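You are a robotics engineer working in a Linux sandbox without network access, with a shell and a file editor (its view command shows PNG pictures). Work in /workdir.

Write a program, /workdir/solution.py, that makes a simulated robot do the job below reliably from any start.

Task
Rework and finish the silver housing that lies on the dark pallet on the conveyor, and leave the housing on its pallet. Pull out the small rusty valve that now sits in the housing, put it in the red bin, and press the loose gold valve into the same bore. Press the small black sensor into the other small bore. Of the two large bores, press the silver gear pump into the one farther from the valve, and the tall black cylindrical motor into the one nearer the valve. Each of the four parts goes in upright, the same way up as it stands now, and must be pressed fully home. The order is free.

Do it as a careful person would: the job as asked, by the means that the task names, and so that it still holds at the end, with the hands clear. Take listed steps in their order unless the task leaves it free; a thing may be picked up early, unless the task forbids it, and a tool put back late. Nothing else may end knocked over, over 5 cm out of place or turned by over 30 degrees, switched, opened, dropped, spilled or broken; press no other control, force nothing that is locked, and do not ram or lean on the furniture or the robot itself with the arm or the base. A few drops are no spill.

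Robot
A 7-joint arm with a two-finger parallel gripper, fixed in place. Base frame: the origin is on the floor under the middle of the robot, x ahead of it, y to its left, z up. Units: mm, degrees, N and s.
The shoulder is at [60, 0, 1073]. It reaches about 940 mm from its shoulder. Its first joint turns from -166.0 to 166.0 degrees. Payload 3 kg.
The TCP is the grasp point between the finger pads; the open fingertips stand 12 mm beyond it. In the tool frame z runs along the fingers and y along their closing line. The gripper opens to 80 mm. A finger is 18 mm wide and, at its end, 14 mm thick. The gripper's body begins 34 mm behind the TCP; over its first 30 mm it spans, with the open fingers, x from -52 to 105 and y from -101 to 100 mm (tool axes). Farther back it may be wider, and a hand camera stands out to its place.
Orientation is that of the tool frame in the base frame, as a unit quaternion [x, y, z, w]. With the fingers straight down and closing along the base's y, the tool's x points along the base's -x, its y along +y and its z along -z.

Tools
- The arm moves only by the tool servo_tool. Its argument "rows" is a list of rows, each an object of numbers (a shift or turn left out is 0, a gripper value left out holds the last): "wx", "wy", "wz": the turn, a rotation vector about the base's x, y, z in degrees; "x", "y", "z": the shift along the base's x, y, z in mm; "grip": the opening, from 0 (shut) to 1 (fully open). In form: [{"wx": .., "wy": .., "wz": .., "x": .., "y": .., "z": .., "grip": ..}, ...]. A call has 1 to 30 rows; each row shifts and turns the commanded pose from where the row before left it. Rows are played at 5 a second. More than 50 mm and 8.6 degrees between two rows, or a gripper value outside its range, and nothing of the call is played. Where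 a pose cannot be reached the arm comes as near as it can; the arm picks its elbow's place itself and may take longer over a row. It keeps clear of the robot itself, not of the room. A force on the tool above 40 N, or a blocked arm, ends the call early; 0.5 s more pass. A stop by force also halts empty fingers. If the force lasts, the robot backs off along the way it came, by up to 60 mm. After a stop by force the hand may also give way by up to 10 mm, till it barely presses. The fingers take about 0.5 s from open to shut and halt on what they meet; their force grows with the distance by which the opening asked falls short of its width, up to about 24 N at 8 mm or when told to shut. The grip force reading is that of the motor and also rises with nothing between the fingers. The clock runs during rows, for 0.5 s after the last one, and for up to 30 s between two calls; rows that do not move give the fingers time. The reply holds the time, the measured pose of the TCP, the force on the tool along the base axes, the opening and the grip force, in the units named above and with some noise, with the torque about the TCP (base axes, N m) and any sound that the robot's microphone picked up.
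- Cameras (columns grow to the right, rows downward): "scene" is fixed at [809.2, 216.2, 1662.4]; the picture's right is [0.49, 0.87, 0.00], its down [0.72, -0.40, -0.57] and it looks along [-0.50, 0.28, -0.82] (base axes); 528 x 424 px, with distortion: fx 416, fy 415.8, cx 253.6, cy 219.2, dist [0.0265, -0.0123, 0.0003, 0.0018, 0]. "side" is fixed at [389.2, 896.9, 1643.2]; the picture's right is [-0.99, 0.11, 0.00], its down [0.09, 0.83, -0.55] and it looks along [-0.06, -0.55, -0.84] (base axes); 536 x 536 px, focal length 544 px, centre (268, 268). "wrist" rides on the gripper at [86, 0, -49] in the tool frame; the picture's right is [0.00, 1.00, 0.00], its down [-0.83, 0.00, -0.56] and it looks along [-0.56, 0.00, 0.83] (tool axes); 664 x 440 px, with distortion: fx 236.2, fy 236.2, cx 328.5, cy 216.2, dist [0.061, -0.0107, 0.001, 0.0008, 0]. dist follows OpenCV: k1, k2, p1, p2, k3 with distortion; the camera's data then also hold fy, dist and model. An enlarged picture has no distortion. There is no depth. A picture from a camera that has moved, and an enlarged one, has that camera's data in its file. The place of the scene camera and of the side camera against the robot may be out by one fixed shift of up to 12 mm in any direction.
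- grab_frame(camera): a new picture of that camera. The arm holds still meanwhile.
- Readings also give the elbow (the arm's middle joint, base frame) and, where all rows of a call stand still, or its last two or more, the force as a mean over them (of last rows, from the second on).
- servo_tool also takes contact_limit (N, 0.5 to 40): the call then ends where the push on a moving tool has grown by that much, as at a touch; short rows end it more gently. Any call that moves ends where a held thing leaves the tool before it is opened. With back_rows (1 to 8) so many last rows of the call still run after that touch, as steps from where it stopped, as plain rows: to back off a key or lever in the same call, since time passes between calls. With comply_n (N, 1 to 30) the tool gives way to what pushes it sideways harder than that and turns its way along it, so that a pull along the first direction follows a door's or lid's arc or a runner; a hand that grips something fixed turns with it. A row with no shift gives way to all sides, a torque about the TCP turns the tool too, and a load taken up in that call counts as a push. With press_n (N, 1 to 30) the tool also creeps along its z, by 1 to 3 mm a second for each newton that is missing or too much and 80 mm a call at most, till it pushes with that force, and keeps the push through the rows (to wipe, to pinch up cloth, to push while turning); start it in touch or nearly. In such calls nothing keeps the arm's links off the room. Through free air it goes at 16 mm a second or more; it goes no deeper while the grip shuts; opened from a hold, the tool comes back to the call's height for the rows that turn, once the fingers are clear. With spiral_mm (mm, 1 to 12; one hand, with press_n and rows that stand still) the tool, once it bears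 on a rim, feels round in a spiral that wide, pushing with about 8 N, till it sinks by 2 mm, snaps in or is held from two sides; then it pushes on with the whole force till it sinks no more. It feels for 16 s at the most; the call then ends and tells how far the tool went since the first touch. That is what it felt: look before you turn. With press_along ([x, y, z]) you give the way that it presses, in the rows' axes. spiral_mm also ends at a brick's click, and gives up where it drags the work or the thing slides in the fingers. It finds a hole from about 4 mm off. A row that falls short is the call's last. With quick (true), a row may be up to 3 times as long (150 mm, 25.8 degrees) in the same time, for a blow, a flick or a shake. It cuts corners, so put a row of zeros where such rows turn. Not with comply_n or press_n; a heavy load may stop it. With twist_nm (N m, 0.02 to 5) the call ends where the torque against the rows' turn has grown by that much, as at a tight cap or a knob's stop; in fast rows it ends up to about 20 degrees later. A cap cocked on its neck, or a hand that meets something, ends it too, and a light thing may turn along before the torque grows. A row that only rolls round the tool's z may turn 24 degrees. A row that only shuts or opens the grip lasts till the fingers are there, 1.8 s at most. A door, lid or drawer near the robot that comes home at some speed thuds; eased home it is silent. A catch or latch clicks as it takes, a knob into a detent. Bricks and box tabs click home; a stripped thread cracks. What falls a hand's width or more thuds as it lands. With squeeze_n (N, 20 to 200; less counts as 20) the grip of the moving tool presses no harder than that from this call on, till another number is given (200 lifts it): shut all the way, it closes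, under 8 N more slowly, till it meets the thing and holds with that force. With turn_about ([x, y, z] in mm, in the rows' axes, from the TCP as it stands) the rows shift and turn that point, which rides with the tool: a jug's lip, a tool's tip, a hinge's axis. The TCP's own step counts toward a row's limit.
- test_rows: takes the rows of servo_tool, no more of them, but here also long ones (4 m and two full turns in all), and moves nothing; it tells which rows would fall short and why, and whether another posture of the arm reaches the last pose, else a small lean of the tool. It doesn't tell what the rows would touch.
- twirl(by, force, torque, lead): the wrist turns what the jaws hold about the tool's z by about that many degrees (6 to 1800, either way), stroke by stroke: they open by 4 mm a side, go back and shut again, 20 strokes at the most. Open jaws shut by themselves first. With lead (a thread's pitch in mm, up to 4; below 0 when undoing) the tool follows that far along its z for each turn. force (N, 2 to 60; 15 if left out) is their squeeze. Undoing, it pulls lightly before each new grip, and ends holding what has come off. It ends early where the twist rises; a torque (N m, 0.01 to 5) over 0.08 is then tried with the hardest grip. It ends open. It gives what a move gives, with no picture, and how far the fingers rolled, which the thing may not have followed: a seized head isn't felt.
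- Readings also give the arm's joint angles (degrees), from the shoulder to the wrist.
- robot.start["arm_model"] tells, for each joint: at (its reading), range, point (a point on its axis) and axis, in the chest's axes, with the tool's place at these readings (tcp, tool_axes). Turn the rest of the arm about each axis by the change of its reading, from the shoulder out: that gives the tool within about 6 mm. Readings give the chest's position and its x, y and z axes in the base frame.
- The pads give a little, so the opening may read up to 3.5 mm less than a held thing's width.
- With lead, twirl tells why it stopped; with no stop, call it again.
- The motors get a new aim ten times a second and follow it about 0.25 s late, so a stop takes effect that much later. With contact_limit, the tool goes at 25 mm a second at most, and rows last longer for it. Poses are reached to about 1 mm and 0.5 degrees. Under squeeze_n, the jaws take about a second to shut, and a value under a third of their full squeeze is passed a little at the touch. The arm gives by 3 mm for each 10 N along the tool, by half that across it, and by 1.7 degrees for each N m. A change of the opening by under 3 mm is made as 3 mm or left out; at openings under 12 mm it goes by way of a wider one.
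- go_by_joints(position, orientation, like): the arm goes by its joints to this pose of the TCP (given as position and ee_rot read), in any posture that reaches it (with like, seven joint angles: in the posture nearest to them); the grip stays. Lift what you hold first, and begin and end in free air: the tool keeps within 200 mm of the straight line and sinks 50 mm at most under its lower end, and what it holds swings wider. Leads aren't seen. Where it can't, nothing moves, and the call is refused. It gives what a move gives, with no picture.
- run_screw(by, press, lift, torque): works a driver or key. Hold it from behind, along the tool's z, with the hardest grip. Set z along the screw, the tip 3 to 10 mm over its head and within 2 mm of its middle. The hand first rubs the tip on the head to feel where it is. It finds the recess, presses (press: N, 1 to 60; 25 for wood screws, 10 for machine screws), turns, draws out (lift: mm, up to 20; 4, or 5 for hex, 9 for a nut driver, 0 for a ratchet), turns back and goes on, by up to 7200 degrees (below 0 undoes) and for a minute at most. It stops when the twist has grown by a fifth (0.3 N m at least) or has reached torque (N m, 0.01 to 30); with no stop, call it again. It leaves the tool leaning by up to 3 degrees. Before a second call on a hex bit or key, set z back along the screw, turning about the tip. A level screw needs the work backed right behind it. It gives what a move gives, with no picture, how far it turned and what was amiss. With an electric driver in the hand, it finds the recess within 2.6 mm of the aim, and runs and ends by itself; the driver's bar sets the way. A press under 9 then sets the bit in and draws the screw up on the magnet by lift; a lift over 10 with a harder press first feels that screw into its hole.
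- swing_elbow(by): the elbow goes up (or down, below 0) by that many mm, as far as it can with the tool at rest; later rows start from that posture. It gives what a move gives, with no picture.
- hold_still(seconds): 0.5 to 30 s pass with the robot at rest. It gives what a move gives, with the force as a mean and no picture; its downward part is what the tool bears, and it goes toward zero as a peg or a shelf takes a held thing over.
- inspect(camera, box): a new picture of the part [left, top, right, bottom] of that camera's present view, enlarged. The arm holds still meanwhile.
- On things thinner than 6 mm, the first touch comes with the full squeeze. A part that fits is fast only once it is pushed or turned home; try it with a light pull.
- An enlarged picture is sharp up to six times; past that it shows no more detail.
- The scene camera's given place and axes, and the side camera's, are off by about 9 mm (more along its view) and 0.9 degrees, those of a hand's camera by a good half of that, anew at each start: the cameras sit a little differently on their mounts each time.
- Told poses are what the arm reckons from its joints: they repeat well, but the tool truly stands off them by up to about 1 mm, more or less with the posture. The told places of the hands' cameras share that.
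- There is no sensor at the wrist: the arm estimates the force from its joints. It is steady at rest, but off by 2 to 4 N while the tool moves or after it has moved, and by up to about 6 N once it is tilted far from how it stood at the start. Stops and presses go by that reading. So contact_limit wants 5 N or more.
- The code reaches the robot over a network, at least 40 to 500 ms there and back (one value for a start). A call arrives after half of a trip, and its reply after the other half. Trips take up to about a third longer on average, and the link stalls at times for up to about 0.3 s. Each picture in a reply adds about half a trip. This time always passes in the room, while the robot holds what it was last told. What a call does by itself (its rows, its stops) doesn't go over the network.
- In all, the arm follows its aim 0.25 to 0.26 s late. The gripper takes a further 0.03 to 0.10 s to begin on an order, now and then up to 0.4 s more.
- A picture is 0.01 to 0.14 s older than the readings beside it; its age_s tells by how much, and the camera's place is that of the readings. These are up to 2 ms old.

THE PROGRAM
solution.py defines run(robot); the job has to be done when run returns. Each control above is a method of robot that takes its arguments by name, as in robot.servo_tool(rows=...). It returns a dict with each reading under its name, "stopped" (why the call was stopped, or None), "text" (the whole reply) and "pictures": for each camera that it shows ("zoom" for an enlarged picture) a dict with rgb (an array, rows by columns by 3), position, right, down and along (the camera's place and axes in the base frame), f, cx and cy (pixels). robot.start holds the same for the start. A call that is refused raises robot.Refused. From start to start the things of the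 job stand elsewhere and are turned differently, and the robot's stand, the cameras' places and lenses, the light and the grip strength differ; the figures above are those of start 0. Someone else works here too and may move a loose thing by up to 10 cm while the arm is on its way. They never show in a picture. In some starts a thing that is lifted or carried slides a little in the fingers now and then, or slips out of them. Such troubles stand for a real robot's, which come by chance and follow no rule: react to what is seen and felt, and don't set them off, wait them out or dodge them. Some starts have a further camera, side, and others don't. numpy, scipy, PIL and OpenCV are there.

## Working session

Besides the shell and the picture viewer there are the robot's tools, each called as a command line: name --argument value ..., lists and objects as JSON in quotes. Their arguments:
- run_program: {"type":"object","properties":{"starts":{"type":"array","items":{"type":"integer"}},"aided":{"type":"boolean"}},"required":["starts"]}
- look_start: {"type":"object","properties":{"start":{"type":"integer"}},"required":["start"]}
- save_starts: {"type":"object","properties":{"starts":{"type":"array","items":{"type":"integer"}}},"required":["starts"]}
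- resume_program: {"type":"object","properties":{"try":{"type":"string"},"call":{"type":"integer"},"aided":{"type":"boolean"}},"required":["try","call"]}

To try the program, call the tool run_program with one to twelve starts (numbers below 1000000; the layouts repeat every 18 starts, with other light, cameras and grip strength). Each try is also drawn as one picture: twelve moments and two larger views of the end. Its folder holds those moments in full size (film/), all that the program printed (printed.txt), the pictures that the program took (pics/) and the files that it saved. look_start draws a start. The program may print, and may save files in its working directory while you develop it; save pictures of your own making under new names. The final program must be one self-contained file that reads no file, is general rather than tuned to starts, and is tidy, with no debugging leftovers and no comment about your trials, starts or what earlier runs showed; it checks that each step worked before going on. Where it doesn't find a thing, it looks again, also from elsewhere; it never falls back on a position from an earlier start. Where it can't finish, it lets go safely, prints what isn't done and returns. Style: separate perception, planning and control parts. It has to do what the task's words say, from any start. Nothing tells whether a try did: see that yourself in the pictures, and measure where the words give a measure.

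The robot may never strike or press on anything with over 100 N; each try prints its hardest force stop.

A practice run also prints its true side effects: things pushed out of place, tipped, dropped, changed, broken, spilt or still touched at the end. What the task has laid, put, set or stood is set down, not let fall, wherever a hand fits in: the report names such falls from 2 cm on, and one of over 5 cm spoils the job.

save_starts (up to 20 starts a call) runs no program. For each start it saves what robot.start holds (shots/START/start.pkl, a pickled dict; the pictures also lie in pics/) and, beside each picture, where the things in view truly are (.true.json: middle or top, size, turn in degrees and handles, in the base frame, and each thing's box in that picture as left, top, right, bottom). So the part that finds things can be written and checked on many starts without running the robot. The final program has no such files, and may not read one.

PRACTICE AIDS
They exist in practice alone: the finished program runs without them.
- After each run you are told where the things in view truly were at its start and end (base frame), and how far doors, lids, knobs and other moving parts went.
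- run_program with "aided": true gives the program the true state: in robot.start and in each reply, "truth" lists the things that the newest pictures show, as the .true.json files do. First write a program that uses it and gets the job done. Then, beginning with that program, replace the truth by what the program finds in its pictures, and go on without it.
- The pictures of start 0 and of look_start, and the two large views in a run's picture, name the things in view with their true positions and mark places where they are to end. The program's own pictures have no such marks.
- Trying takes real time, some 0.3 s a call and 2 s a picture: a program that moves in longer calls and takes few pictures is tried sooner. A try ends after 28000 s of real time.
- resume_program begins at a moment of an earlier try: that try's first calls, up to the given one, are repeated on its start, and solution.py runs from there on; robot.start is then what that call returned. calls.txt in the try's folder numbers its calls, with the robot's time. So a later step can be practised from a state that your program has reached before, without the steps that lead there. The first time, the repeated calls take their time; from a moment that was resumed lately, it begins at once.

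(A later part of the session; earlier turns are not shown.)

```bash
cd /workdir; cat src/e_job.py
```

```text
# ======================================================================================
# The job
# ======================================================================================

HOME_TOLERANCE = 1.5
WIDTH_TOLERANCE = 6.0
SEARCHES = 3               # of the whole workplace for a part that has gone missing
# Where the foot is tried, from the bore's middle, when it catches on the rim.
PECKS = np.vstack([NO_SHIFT, ring(1.8, 0, 6)[[0, 3, 1, 4, 2, 5]], ring(3.5, 0, 8)])


class Job:
    """What looking and working share: the robot, the world and the part in the hand."""

    def __init__(self, robot):
        self.arm = Arm(robot)
        self.cameras = Cameras(robot, self.arm)
        self.world = None
        self.part = self.grasp = None

    @property
    def held_frame(self):
        return self.arm.pose @ self.grasp.held

    def holding_at(self, frame):
        """The tool's pose that puts the held part at this pose."""
        return frame @ inverse(self.grasp.held)

    def follow_route(self, goal):
        load = None if self.part is None else self.part.corners(self.grasp.held)
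        for waypoint in route(self.world, self.arm.pose, goal, load):
            self.arm.move(waypoint, 35 if load is None else 22)

    def untwist(self):
        """Withdraws the hand as far as the arm can, and there gives the arm a fresh posture."""
        rest = rest_pose(self.world)
        with suppress(OutOfReach):
            self.follow_route(shifted(self.arm.pose, rest[:3, 3] - self.arm.pose[:3, 3]))
        self.arm.untwist(rest)

    def travel(self, goal):
        """Goes up and across to a pose over the goal."""
        try:
            self.follow_route(goal)
        except OutOfReach:
            self.untwist()
            self.follow_route(goal)


class Scout:
    """Moves the hand camera about to keep the world up to date."""

    def __init__(self, job):
        self.job, self.arm, self.cameras = job, job.arm, job.cameras
        self.sightings = []
        self.survey_poses = []
        self.last_survey = {}      # for each part, the last pictures in which it was in its place
        self.searches = Counter()

    @property
    def world(self):
        return self.job.world

    def spot_housing(self):
        """A rough pose of the housing from any camera. Moves the arm while none shows it."""
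        for lookout in (self.arm.pose, *lookouts(self.arm.pose)):
            self.arm.move(lookout)
            views = {name: self.cameras.wide(name) for name in self.cameras.first}
            for height in USUAL_HEIGHTS:
                guesses = [(score, name, guess) for name, view in views.items()
                           for score, guess in spot_housing(view, height)]
                for _, name, guess in sorted(guesses, key=lambda entry: -entry[0])[:3]:
                    view = self.cameras.close_up(carry(guess, HOUSING.corners), 40, name)
                    support, frame = sight_housing(view, guess)
                    if support > SURE:
                        return frame
        raise Setback("the housing is not in sight")

    def find_housing(self):
        """Locates the housing and, by looking at it from several sides, the hand camera."""
        rough = self.spot_housing()
        self.job.world = self.world or World(rough)
        self.world.housing, self.sightings = rough, []
        visited = 0
        while visited < len(poses := calibration_poses(self.world)):
            self.job.travel(poses[visited])
            visited += 1
            corners = carry(self.world.housing, HOUSING.rim_corners)
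            view = self.cameras.close_up(corners, 25 if self.sightings else 70)
            support, frame = sight_housing(view, self.world.housing)
            if support > SURE:
                self.world.housing = self.world.housing if self.sightings else frame
                self.sightings.append((view, view.project(carry(frame, HOUSING.rim_corners))))
        self.calibrate(height_doubt=30)

    def calibrate(self, height_doubt):
        if len(self.sightings) >= 3:
            support, housing, mount = calibrate(self.sightings, self.world.housing,
                                                self.cameras.mount, height_doubt)
            if support > SURE:
                self.world.housing, self.cameras.mount = housing, mount
                return
        self.sightings = []
        raise Setback("the views of the housing do not agree")

    def check_housing(self, others=()):
        """Follows a small shift of the housing. Tells whether it is still seen there."""
        view = self.cameras.close_up(carry(self.world.housing, HOUSING.rim_corners), 12)
        support, frame = fit_pose(HOUSING, self.world.housing, [view], RESTING,
                                  [*self.world.blockers(but=HOUSING), *others], blur=0.3)
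        if support > SURE:
            self.world.housing = frame
        return support > SURE

    def share_seen(self, part, frame, tool):
        lens = self.cameras.lens(tool=tool)
        return lens.share_in_view(part.shape, frame, self.world.blockers(but=part))

    def viewpoints(self, part, frame):
        """Poses from which the part would show well: the present one if it will do, then others."""
        enough = 0.55 if self.world.is_seated(frame) else 0.8
        if self.share_seen(part, frame, self.arm.pose) > enough:
            yield self.arm.pose
        head = carry(frame, part.height * UP)
        poses = viewing_poses(self.world, head, (0, 45, -45, 90, -90, 135), 170, 25)
        yield from sorted(poses or ring_of_views(self.world, head),
                          key=lambda tool: -round(self.share_seen(part, frame, tool), 1))

    def sight(self, part, guess):
        """Takes a close look for the part about the guess, from where the hand is."""
        view = self.cameras.close_up(part.corners(guess), 8)
        return sight_part(part, guess, [view], self.world.blockers(but=part))

    def examine(self, part, guess):
        """Notes the part's pose if it is seen about the guess, and tells whether it was."""
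        for tool in itertools.islice(self.viewpoints(part, guess), 2):
            if gap(tool, self.arm.pose) > 1:
                self.job.travel(tool)
            support, frame = self.sight(part, guess)
            if support > SURE:
                self.world.parts[part] = frame
                return True
        return False

    def examine_spot(self, part, spot):
        """Looks from three sides for the part near this point, however it may lie."""
        proxy = upright(spot - part.shape.middle / 2)
        poses = sorted(ring_of_views(self.world, spot),
                       key=lambda tool: -round(1.5 * self.share_seen(part, proxy, tool)))
        views = []
        for tool in poses[:3]:
            self.job.travel(tool)
            views.append(self.cameras.close_up(spot[None], part.height / 2 + 30))
        if not views:
            return 0, proxy
        others = self.world.blockers(but=part)
        _, frame = sight_fallen(part, spot, views, others)
        support, frame = sight_part(part, settled(self.world, part, frame), views, others)
        return 0 if self.world.is_taken(part.middle(frame)) else support, frame

    def survey(self):
        """Wide pictures of the workplace, from the same poses each time."""
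        self.survey_poses = self.survey_poses or survey_poses(self.world)
        views = []
        for tool in self.survey_poses:
            self.job.travel(tool)
            self.arm.move(tool, tolerance=1)
            views.append(self.cameras.wide())
        return views

    def take_stock(self):
        """Checks that everything is where it was, and searches for what is not."""
        for tool in self.overviews((0, 45, 90))[:1] if self.sightings else ():
            self.job.travel(tool)
        if not (self.sightings and self.world.bores and self.check_housing()):
            self.find_housing()
        world = self.world
        for part, frame in list(world.parts.items()):
            if not (part is OLD_VALVE and world.in_bin(part) or self.examine(part, frame)):
                world.remove(part)
        if world.bin is None:
            self.find_bin()
        self.search_standing((0, 90), world.supports()[:1])
        survey = self.survey()
        for part in world.missing():
            if part in self.last_survey and self.searches[part] < SEARCHES:
                self.searches[part] += 1
                self.search_changes(part, survey)
        self.search_standing((-60, 45, 150), world.supports())
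        for part in world.parts:
            self.last_survey[part], self.searches[part] = survey, 0

    def search_changes(self, part, survey):
        """Looks for a lost part where the pictures have changed since it was in its place."""
        world = self.world
        last = part.middle(world.last_rest[part])
        changes = spot_changes(part, self.last_survey[part], survey, resting_points(world, part))
        spots = sorted(itertools.islice(changes, 2 + 4 * self.searches[part]),
                       key=lambda spot: np.linalg.norm((spot - last)[:2]) < part.radius + 8)
        best_support = SURE
        for spot in (*spots, last):
            support, frame = self.examine_spot(part, spot)
            if support > best_support:
                best_support, found = support, frame
            if support > CERTAIN:
                break
        if best_support > SURE:
            world.parts[part] = found

    def overviews(self, sides):
        middle = carry(self.world.conveyor, 40 * UP)
        return viewing_poses(self.world, middle, sides, 290, 20)

    def search_standing(self, sides, supports):
        """Looks for missing parts that stand on these supports or in their bores."""
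        views = []
        for tool in self.overviews(sides) if self.world.missing() else ():
            self.job.travel(tool)
            views.append(self.cameras.wide())
        for part in self.world.missing() if views else ():
            any(self.examine(part, guess) for guess in self.guesses(part, views, supports))

    def guesses(self, part, views, supports):
        world = self.world
        if part is OLD_VALVE and not world.bores:
            for bore in SMALL_BORES:
                world.assign_bores(bore)
                yield world.seat(bore)
            world.bores = {}
            return
        found = []
        for level in {round(support.top) for support in supports}:
            centre = at_height(world.housing, level)[:3, 3]
            found += spot_standing(part, views, centre, partial(standing_room, world, supports))
        for _, guess in heapq.nlargest(3, found, key=lambda entry: entry[0]):
            yield guess
        if part in world.bores and not world.is_taken(part.middle(world.seat(world.bores[part]))):
            yield world.seat(world.bores[part])

    def check_bin(self, guess, others=()):
        view = self.cameras.close_up(carry(guess, BIN.corners), 20)
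        support, frame = sight_bin(guess, view, others)
        if support > SURE:
            self.world.bin = frame
        return support > SURE

    def bin_guesses(self):
        """Where to look for the bin: where it was, where a camera sees red, along the line."""
        line = shifted(self.world.conveyor, -TRAY_DEPTH * UP)
        if self.world.bin is not None:
            yield self.world.bin[:3, 3]
        for name in self.cameras.first:
            for guess in spot_bin(self.cameras.wide(name), line[2, 3]):
                along, across, _ = carry(inverse(line), guess[:3, 3])
                if abs(across) < 120:
                    yield carry(line, (along, 0, 0))
        yield from carry(line, block((300, 500, -300, -500), (0,), (0,)))

    def find_bin(self):
        for place in self.bin_guesses():
            for tool in viewing_poses(self.world, place, (0, -45, 45), 270, 15)[:2]:
                self.job.travel(tool)
                if any(map(self.check_bin, spot_bin(self.cameras.wide(), place[2]))):
                    return
        raise Setback("the red bin is not in sight")


class Fitter:
    """Handles the parts."""

    def __init__(self, job, scout):
        self.job, self.scout, self.arm = job, scout, job.arm
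        self.height_felt = False
        self.failed = []           # the tool's poses in grasps that have failed

    @property
    def world(self):
        return self.job.world

    def touch(self, part, point, force, depth):
        """Pushes shut fingertips down on this point. Gives the height at which they stop."""
        tool = pressing_pose(self.world, part, point, self.arm.pose)
        if tool is None:
            raise NoRoom("the fingertips have no room to press")
        self.job.travel(tool)
        self.arm.grip(0)
        self.arm.move(shifted(tool, 12 * UP), 20, tolerance=0.8)
        self.arm.feel(shifted(tool, -depth * UP), force, 1.5)
        height = self.arm.pose[2, 3] - tip_depth(self.arm.pose)
        self.arm.move(shifted(tool, 20 * UP), 15, tolerance=5)
        return height

    def feel_height(self):
        """Settles the housing's height, which pictures tell least well, by touching a rim."""
        bore = self.world.bores[SENSOR]
        rim = carry(self.world.seat(bore), STEM_LENGTH * UP)
        rise = self.touch(None, rim, TOUCH, 10) - rim[2]
        if abs(rise) < 6:
            self.world.housing = shifted(self.world.housing, rise * UP)
            self.world.parts = {part: shifted(frame, rise * UP)
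                                for part, frame in self.world.parts.items()}
            self.scout.calibrate(height_doubt=0.01)

    def choose(self, options, in_hand=False):
        """The first of the moves that the arm itself finds within its reach."""
        refused = set()
        for move in itertools.islice(options, 3000):
            grasp, release = move.grasp.tool, move.release
            keys = posture_key(grasp), posture_key(grasp) + posture_key(release)
            if refused.isdisjoint(keys):
                approach = [] if in_hand else [*route(self.world, self.arm.pose, grasp), grasp]
                carried = [shifted(grasp, 60 * UP), shifted(release, 60 * UP), release]
                if self.arm.can_follow(approach + carried[in_hand:]):
                    return move
                refused.add(keys[in_hand or self.arm.can_follow(approach)])
            if len(refused) > 60:
                break
        raise NoRoom("no grasp has room and is within reach")

    def aim(self, part, grasp):
        """The grasp, corrected by a look from where the hand is."""
        known = self.world.parts[part]
        if self.scout.share_seen(part, known, self.arm.pose) < 0.45:
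            return grasp
        support, frame = self.scout.sight(part, known)
        shift = self.job.cameras.lens().visible_shift(part.middle(known), part.middle(frame))
        if support < LIKELY or np.linalg.norm(shift) > 3:
            raise Setback(f"the {part.name} is no longer where it was")
        self.world.parts[part] = shifted(known, shift)
        return replace(grasp, tool=shifted(grasp.tool, shift))

    def over(self, part, tool):
        """This pose of the tool, raised until the fingertips are clear of the part."""
        top = footprint(part, self.world.parts[part]).top
        return at_height(tool, top + 12 + tip_depth(tool) + 40 * abs(tool[2, 1]))

    def pick(self, part, grasp):
        self.failed.append(grasp.tool)
        self.job.travel(grasp.tool)
        grasp = self.aim(part, grasp)
        self.arm.grip(grasp.opening)
        self.arm.move(self.over(part, grasp.tool), 25, tolerance=1)
        grasp = self.aim(part, grasp)
        if not self.arm.feel(grasp.tool, step=3):
            self.arm.move(grasp.tool, 4, tolerance=0.6)
        elif gap(self.arm.pose, grasp.tool) > 3:
            raise Setback(f"the hand met something on its way down to the {part.name}")
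        self.arm.grip(0)
        if abs(self.arm.opening - grasp.width) > WIDTH_TOLERANCE:
            self.arm.grip(grasp.opening)
            raise Setback(f"the fingers have not closed on the {part.name} as planned")
        self.failed.pop()
        self.world.remove(part)
        self.job.part = part
        self.job.grasp = replace(grasp, held=inverse(self.arm.pose) @ grasp.tool @ grasp.held)
        self.arm.move(shifted(grasp.tool, (STEM_LENGTH + 7) * UP), 8)
        self.check_hold()

    def check_hold(self):
        """Measures how the part sits in the fingers. Tells whether it has swung there."""
        part, grasp, tool = self.job.part, self.job.grasp, self.arm.pose
        if not self.holds():
            raise Setback(f"the {part.name} is not in the fingers")
        held, others = grasp.held, self.world.blockers()
        for most_swing, needed in ((12, SURE), (60, CERTAIN)):
            corners = np.vstack([part.corners(tool @ pose(turn=(0, swing, 0)) @ grasp.held)
                                 for swing in (12 - most_swing, 0, most_swing - 12)])
            view = self.job.cameras.close_up(np.vstack([corners, corners - 15 * UP]), 3)
            support, seen = sight_held(part, tool, grasp.held, view, others, most_swing)
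            if support > needed:
                held = seen
                break
        self.job.grasp = replace(grasp, tool=tool, held=held, cost=0)
        return grasp.held[:3, 2] @ held[:3, 2] < np.cos(np.radians(3))

    def holds(self):
        return abs(self.arm.opening - self.job.grasp.width) < WIDTH_TOLERANCE

    def plan_release(self, targets):
        """The best of the targets for the part as it is held now."""
        part, grasp = self.job.part, replace(self.job.grasp, tool=self.arm.pose)
        options = moves(self.world, part, [grasp], targets(self.world, part, self.job.held_frame),
                        in_hand=True)
        return self.choose(options, in_hand=True).target

    def bring_over(self, targets):
        """Carries the part until it is over a target, planning anew if it swings in the fingers."""
        for _ in range(3):
            target = self.plan_release(targets)
            self.job.travel(self.job.holding_at(shifted(target.frame, STEM_LENGTH * UP)))
            if not self.check_hold():
                return target
        raise Setback(f"the {self.job.part.name} keeps swinging in the fingers")

    def let_go(self):
        part = self.job.part
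        self.world.parts[part] = self.job.held_frame
        self.job.part = None
        self.arm.grip(self.job.grasp.loosened(part))
        self.arm.move(self.over(part, self.arm.pose), 10, tolerance=5)

    def set_down(self, frame):
        """Lowers the held part to this pose or until it is borne, and lets go."""
        self.arm.move(self.job.holding_at(shifted(frame, 20 * UP)), 15, tolerance=1)
        self.arm.feel(self.job.holding_at(shifted(frame, -4 * UP)), step=2.5)
        self.let_go()

    def insert(self, target):
        """Finds the bore with the held part's foot and pushes the part in."""
        job, part = self.job, self.job.part
        seat = self.world.seat(self.world.bores[part])
        rim = seat[2, 3] + STEM_LENGTH
        self.arm.move(job.holding_at(at_height(target, rim + 15)), 15, tolerance=1)
        self.check_hold()
        if not self.scout.check_housing([(part.shape, job.held_frame)]):
            raise Setback("the housing is no longer where it was")
        shift = self.world.seat(self.world.bores[part])[:3, 3] - seat[:3, 3]
        for peck in PECKS:
            place = shifted(target, shift + peck)
            self.arm.move(job.holding_at(at_height(place, rim + 4)), 4, tolerance=0.5)
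            self.arm.feel(job.holding_at(shifted(place, -6 * UP)))
            self.check_hold()
            if job.held_frame[2, 3] < rim - 8:
                self.let_go()
                self.world.parts[part] = shifted(at_height(target, seat[2, 3]), shift)
                return
        raise Setback(f"the {part.name} does not enter its bore")

    def press_home(self, part):
        seat = self.world.seat(self.world.bores[part])
        home = carry(seat, part.height * UP)
        shortfalls = (self.touch(part, home, force, STEM_LENGTH) - home[2] for force in PRESSES)
        if not any(-4 < short < HOME_TOLERANCE for short in shortfalls):
            raise Setback(f"the {part.name} is not home")
        self.world.parts[part] = upright(seat[:3, 3], yaw_of(self.world.parts[part]))
        self.world.pressed.add(part)

    def discard(self, target):
        """Checks the bin under the held part, sets the part down in it and looks that it is in."""
        part, expected = self.job.part, self.world.bin
        seen = self.scout.check_bin(expected, [(part.shape, self.job.held_frame)])
        if not seen:
            self.scout.find_bin()
        if not seen or gap(expected, self.world.bin) > 2.5:
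            target = self.bring_over(bin_targets)
        self.set_down(target.frame)
        if not self.scout.examine(part, self.world.parts[part]):
            self.world.remove(part)

    def work_on(self, part):
        """Puts the part where the job wants it, or else where it can be taken better."""
        if not self.height_felt:
            self.height_felt = True
            self.feel_height()
        if part is OLD_VALVE or not self.world.in_bore(part):
            frame = self.world.parts[part]
            options = moves(self.world, part, grasps(part, frame, self.failed),
                            all_targets(self.world, part, frame))
            self.pick(part, self.choose(options).grasp)
            target = self.bring_over(all_targets)
            if not target.final:
                return self.set_down(target.frame)
            if part is OLD_VALVE:
                return self.discard(target)
            self.insert(target.frame)
        self.press_home(part)

    def empty_hand(self):
        """Sets down what the hand still holds, draws it up and opens it."""
        job = self.job
        if job.part is not None:
            self.arm.grip(0)
        if job.part is not None and self.holds():
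            with suppress(NoRoom):
                self.arm.move(shifted(self.arm.pose, 30 * UP), 10, tolerance=10)
                self.set_down(self.bring_over(spare_targets).frame)
        if job.part is not None and self.arm.opening > 5:
            self.arm.feel(shifted(self.arm.pose, -300 * UP), step=3)
            self.arm.grip(min(self.arm.opening + 12, FULL_OPENING))
        job.part = None
        if job.world is not None:
            job.travel(self.arm.pose)
            if self.arm.twisted:
                job.untwist()
        self.arm.grip(FULL_OPENING)


def run(robot):
    job = Job(robot)
    scout = Scout(job)
    fitter = Fitter(job, scout)
    agenda = Agenda()
    while agenda.begin_round():
        try:
            fitter.empty_hand()
            scout.take_stock()
            if part := agenda.take_next(job.world):
                fitter.work_on(part)
                agenda.note_success()
        except (Setback, robot.Refused) as setback:
            print(f"Setback: {setback}")
            agenda.note_setback(setback)
    with suppress(Setback, robot.Refused):
        fitter.empty_hand()
    undone = [part.name for part in ALL_PARTS if not (job.world and job.world.is_done(part))]
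    print("Not done: " + ", ".join(undone) if undone else "The housing is finished.")
```

```bash
cd /workdir; cat src/d_control.py src/z_dev.py; ls runs | tail -30
```

```text
# ======================================================================================
# Control: the arm, the gripper and the cameras
# ======================================================================================

MOST_ROWS = 30
TOUCH = 8.0
PRESSES = (28.0, 38.0)     # the second is for a part that the first leaves short of home


def rows_along(poses):
    names = ("x", "y", "z", "wx", "wy", "wz")
    return [dict(zip(names, map(float, (*(end - start)[:3, 3], *turn_between(start, end)))))
            for start, end in zip(poses, poses[1:])]


class Arm:
    """Moves the tool. Each move starts from the measured pose, so that errors do not add up."""

    def __init__(self, robot):
        self.robot, self.reading = robot, robot.start

    @property
    def pose(self):
        result = pose(self.reading["position"])
        result[:3, :3] = Rotation.from_quat(self.reading["ee_rot"]).as_matrix()
        return result

    @property
    def opening(self):
        return self.reading["width"]

    def turn_to(self, goal):
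        return np.linalg.norm(turn_between(self.pose, goal))

    def _play(self, rows, **options):
        """Plays the rows and tells why they were stopped, if they were."""
        for first in range(0, len(rows), MOST_ROWS):
            self.reading = self.robot.servo_tool(rows=rows[first:first + MOST_ROWS], **options)
            if self.reading["stopped"]:
                break
        return self.reading["stopped"]

    def can_follow(self, waypoints):
        poses = [self.pose]
        for waypoint in waypoints:
            poses += blend(poses[-1], waypoint, 400, 60)
        return "fall short" not in self.robot.test_rows(rows=rows_along(poses)[:MOST_ROWS])["text"]

    @property
    def twisted(self):
        """Whether the shoulder has turned far away from where the hand is."""
        return abs(wrap(self.reading["joint angles"][0] - arm_bearing(self.pose[:3, 3]))) > 75

    def untwist(self, goal):
        """Goes by the joints to this pose in free air, in a posture like that at the start."""
        self.reading = self.robot.go_by_joints(
            position=goal[:3, 3].tolist(), like=list(self.robot.start["joint angles"]),
            orientation=Rotation.from_matrix(goal[:3, :3]).as_quat().tolist())

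    def move(self, goal, step=35.0, tolerance=3.0):
        """Goes through free air until the goal is reached within the tolerance."""
        for _ in range(4):
            if gap(self.pose, goal) < tolerance and self.turn_to(goal) < 0.6 * tolerance:
                return
            poses = [self.pose, *blend(self.pose, goal, step, 7.5, eased=True)]
            if stop := self._play(rows_along(poses)):
                raise Setback(f"a move was stopped: {stop}")
            if "out of reach" in self.reading["text"]:
                break
        if gap(self.pose, goal) > max(6, tolerance) or self.turn_to(goal) > max(6, tolerance):
            raise OutOfReach("the arm does not reach where it has to go")

    def feel(self, goal, force=TOUCH, step=2.0):
        """Goes slowly towards the goal. Tells whether it met that much resistance on the way."""
        poses = [self.pose, *blend(self.pose, goal, step, 2)]
        stop = self._play(rows_along(poses), contact_limit=force)
        if stop and "left the tool" in stop:
            raise Setback("the part left the fingers")
        return bool(stop)

    def grip(self, opening):
        self._play([{"grip": opening / FULL_OPENING}])


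@lru_cache(None)
def hand_shape(opening):
    return Shape(*fingers(opening + 1)[:4], HAND_BODY[0] * (0.65, 1, 1), spacing=100)


class Cameras:
    """Takes pictures and knows where they were taken from."""

    def __init__(self, robot, arm):
        self.robot, self.arm = robot, arm
        self.first = robot.start["pictures"]
        self.on_tool = inverse(arm.pose) @ camera_pose(self.first["wrist"])
        self.mount = np.eye(4)

    def lens(self, name="wrist", tool=None):
        """The camera's geometry, with the tool where it is or at this pose."""
        tool = self.arm.pose if tool is None else tool
        blockers = [(hand_shape(round(self.arm.opening)), tool)]
        if name == "wrist":
            return Lens(self.first[name], tool @ self.on_tool, self.mount, blockers)
        return Lens(self.first[name], camera_pose(self.first[name]), np.eye(4), blockers)

    def wide(self, name="wrist"):
        lens = self.lens(name)
        return View(self.robot.grab_frame(camera=name)["pictures"][name], lens.mount, lens.blockers)

    def close_up(self, points, margin, name="wrist"):
        """An enlarged picture of these points with so many mm around them."""
        lens = self.lens(name)
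        pixels = lens.project(points)
        low, high = pixels.min(0), pixels.max(0)
        border = margin * lens.scale(points.mean(0))
        size = np.clip(high - low + 2 * border, lens.size / 6, lens.size)
        corner = np.clip((low + high - size) / 2, 0, lens.size - size)
        box = [int(side) for side in (*corner, *corner + size)]
        reply = self.robot.inspect(camera=name, box=box)
        return View(reply["pictures"]["zoom"], lens.mount, lens.blockers)


# ---------------- dev tail ----------------
import time as _t, pickle as _pk, builtins as _b, traceback as _tb
_run = run
_LOG = None; _JOB = [None]; _REC = []; _TRUTH = {}
def _log(*a):
    j = _JOB[0]
    _b.print('%6.1f' % (j.arm.reading['time_s'] if j else 0), *a, file=_LOG, flush=True)
def _loc(f):
    w = _JOB[0].world
    if w is None: return np.round(f[:3, 3], 1)
    g = inverse(w.conveyor) @ f
    return '(%.1f %.1f %.1f|y%.0f l%.1f)' % (*g[:3, 3], yaw_of(g), lean_of(g))
def _tl(f):
    s = tool_state(f); w = _JOB[0].world
    return '[%.1f %.1f %.1f az%.1f t%.1f r%.1f]' % (*(carry(inverse(w.conveyor), s[:3]) if w else s[:3]), *s[3:])
_NAMES = {'rusty valve': 'rusty valve with a torn seal', 'gold valve': 'non-return valve', 'sensor': 'clutch sensor', 'gear pump': 'gear pump', 'motor': 'pump motor'}
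def _err(part, f):
    t = _TRUTH.get(_NAMES[part.name])
    if not t: return ''
    return 'err %s tilt %s' % (np.round(carry(f, UP * part.height / 2) - t['centre'], 1), t['tilt'])
def _draw(tag, view, shape, f, others=()):
    im = (255 * (view.rgb / 255) ** .7).astype(np.uint8)
    for q in view.outline(shape, f, others)[1]: cv2.circle(im, tuple(np.round(q * 16).astype(int).tolist()), 14, (255, 0, 255), -1, cv2.LINE_AA, 4)
    cv2.putText(im, tag, (4, 22), 0, .7, (0, 255, 0), 2)
    _draw.n += 1; cv2.imwrite('ov_%03d.jpg' % _draw.n, im[..., ::-1], [1, 80]); return '#%d' % _draw.n
_draw.n = 0
def _pic(v): return dict(rgb=v.rgb, size=v.size, focal=v.focal, centre=v.centre, dist=v.distortion, told=v.told, mount=v.mount)
def _wrap(owner, name, after=None, before=None):
    f = owner[name] if isinstance(owner, dict) else getattr(owner, name)
    def g(*a, **k):
        if before: before(*a, **k)
        t = _t.process_time(); r = f(*a, **k)
        if after: after(r, _t.process_time() - t, *a, **k)
        return r
    if isinstance(owner, dict): owner[name] = g
    else: setattr(owner, name, g)
def _install(G):
    _wrap(Job, '__init__', lambda r, t, s, *a: _JOB.__setitem__(0, s))
    _wrap(G, 'sight_housing', lambda r, t, v, g: _log('sight_housing %.2f' % r[0], np.round(r[1][:3, 3], 1), round(yaw_of(r[1]), 1), 'cpu%.1f' % t))
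    _wrap(G, 'calibrate', lambda r, t, *a: _log('calibrate %.2f' % r[0], np.round(r[1][:3, 3], 1), round(yaw_of(r[1]), 2), np.round(r[2][:3, 3], 1), np.round(turn_between(np.eye(4), r[2]), 2)))
    for n in ('sight_part', 'sight_fallen'):
        if n in G: _wrap(G, n, lambda r, t, p, g, V, o, n=n: _log(' ', n, p.name, '%.2f' % r[0], _loc(r[1]), 'moved %.1f' % (gap(g, r[1]) if g.ndim == 2 else -1), _err(p, r[1]), _draw('%s %.2f' % (p.name, r[0]), V[-1], p.shape, r[1], o), 'cpu%.1f' % t))
    def held(r, t, p, tool, h, v, o, ms):
        d = (tool @ r[1])[:3, 3] - (tool @ h)[:3, 3]
        _log('  held', ms, p.name, '%.2f' % r[0], _loc(tool @ r[1]), 'foot change', np.round(d, 1), _err(p, tool @ r[1]), _draw('held %.2f' % r[0], v, p.shape, tool @ r[1], o), 'cpu%.1f' % t)
        if RECORD: _REC.append(dict(kind='held', part=p.name, tool=tool, held=h, view=_pic(v), opening=_JOB[0].arm.opening, truth=dict(_TRUTH), housing=_JOB[0].world.housing))
    _wrap(G, 'sight_held', held)
    _wrap(G, 'sight_bin', lambda r, t, g, v, o=(): _log('  bin %.2f' % r[0], _loc(r[1]), _draw('bin %.2f' % r[0], v, BIN, r[1], o)))
    _wrap(G, 'next_part', lambda r, t, *a: _log('NEXT', r.name, 'cpu%.1f' % t))
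    _wrap(Scout, 'check_housing', lambda r, t, s, *a: _log('  housing', r, np.round(s.world.housing[:3, 3], 2), round(yaw_of(s.world.housing), 2)))
    _wrap(Fitter, 'choose', lambda r, t, *a, **k: _log('move cost %.1f' % r.cost, r.target.final, r.grasp.width, r.grasp.opening, _tl(r.grasp.tool), _tl(r.release), 'cpu%.1f' % t))
    _wrap(Fitter, 'touch', lambda r, t, s, p, pt, *a: _log('touch', p and p.name, 'rise %.1f' % (r - pt[2])))
    _wrap(Arm, 'feel', lambda r, t, s, g, *a, **k: _log('  feel', r, _tl(s.pose), 'goal', _tl(g), s.reading['wrist_force'], s.opening))
    _wrap(Arm, 'grip', lambda r, t, s, o: _log('  grip', o, s.opening, _tl(s.pose)) if o == 0 else None)
    _wrap(Arm, 'untwist', lambda r, t, s, g: _log('UNTWISTED', s.reading['joint angles']), lambda s, g: _log('untwist from', s.reading['joint angles'], _tl(s.pose)))
    _wrap(Arm, 'can_follow', lambda r, t, *a: None if r else _log('  cannot follow'))
    _wrap(Arm, '_play', lambda r, t, s, *a, **k: _log('  !!', _tl(s.pose), [l for l in s.reading['text'].split('\n') if 'reach' in l or 'heard' in l or 'stopped' in l]) if (r and 'contact_limit' not in k) or 'heard' in s.reading['text'] or 'out of reach' in s.reading['text'] else None)
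class _Spy:
    def __init__(s, r): s._r = r; s.start = r.start; s.Refused = r.Refused
    def __getattr__(s, n):
        f = getattr(s._r, n)
        def g(**k):
            r = f(**k)
            if r.get('pictures'): _TRUTH.update({x['name']: x for x in r.get('truth') or []})
            return r
        return g
RECORD = False
def print(*a):
    _b.print(*a); _log('PRINT', *a)
def run(robot):
    global _LOG
    _LOG = open('log.txt', 'w'); np.set_printoptions(suppress=True)
    if not hasattr(_install, 'done'): _install(globals()); _install.done = 1
    try: _run(_Spy(robot))
    except Exception: _log(_tb.format_exc()); raise
    finally:
        if _REC: _pk.dump(_REC, open('rec.pkl', 'wb'))
022_start124
022_start125
022_start126
022_start127
022_start128
022_start129
023_start200
023_start201
023_start202
023_start203
023_start204
023_start205
023_start206
023_start207
023_start208
023_start209
023_start210
023_start211
024_start201
024_start205
025_start113
025_start201
025_start216
025_start219
025_start220
025_start221
025_start224
025_start229
025_start233
025_start237
```

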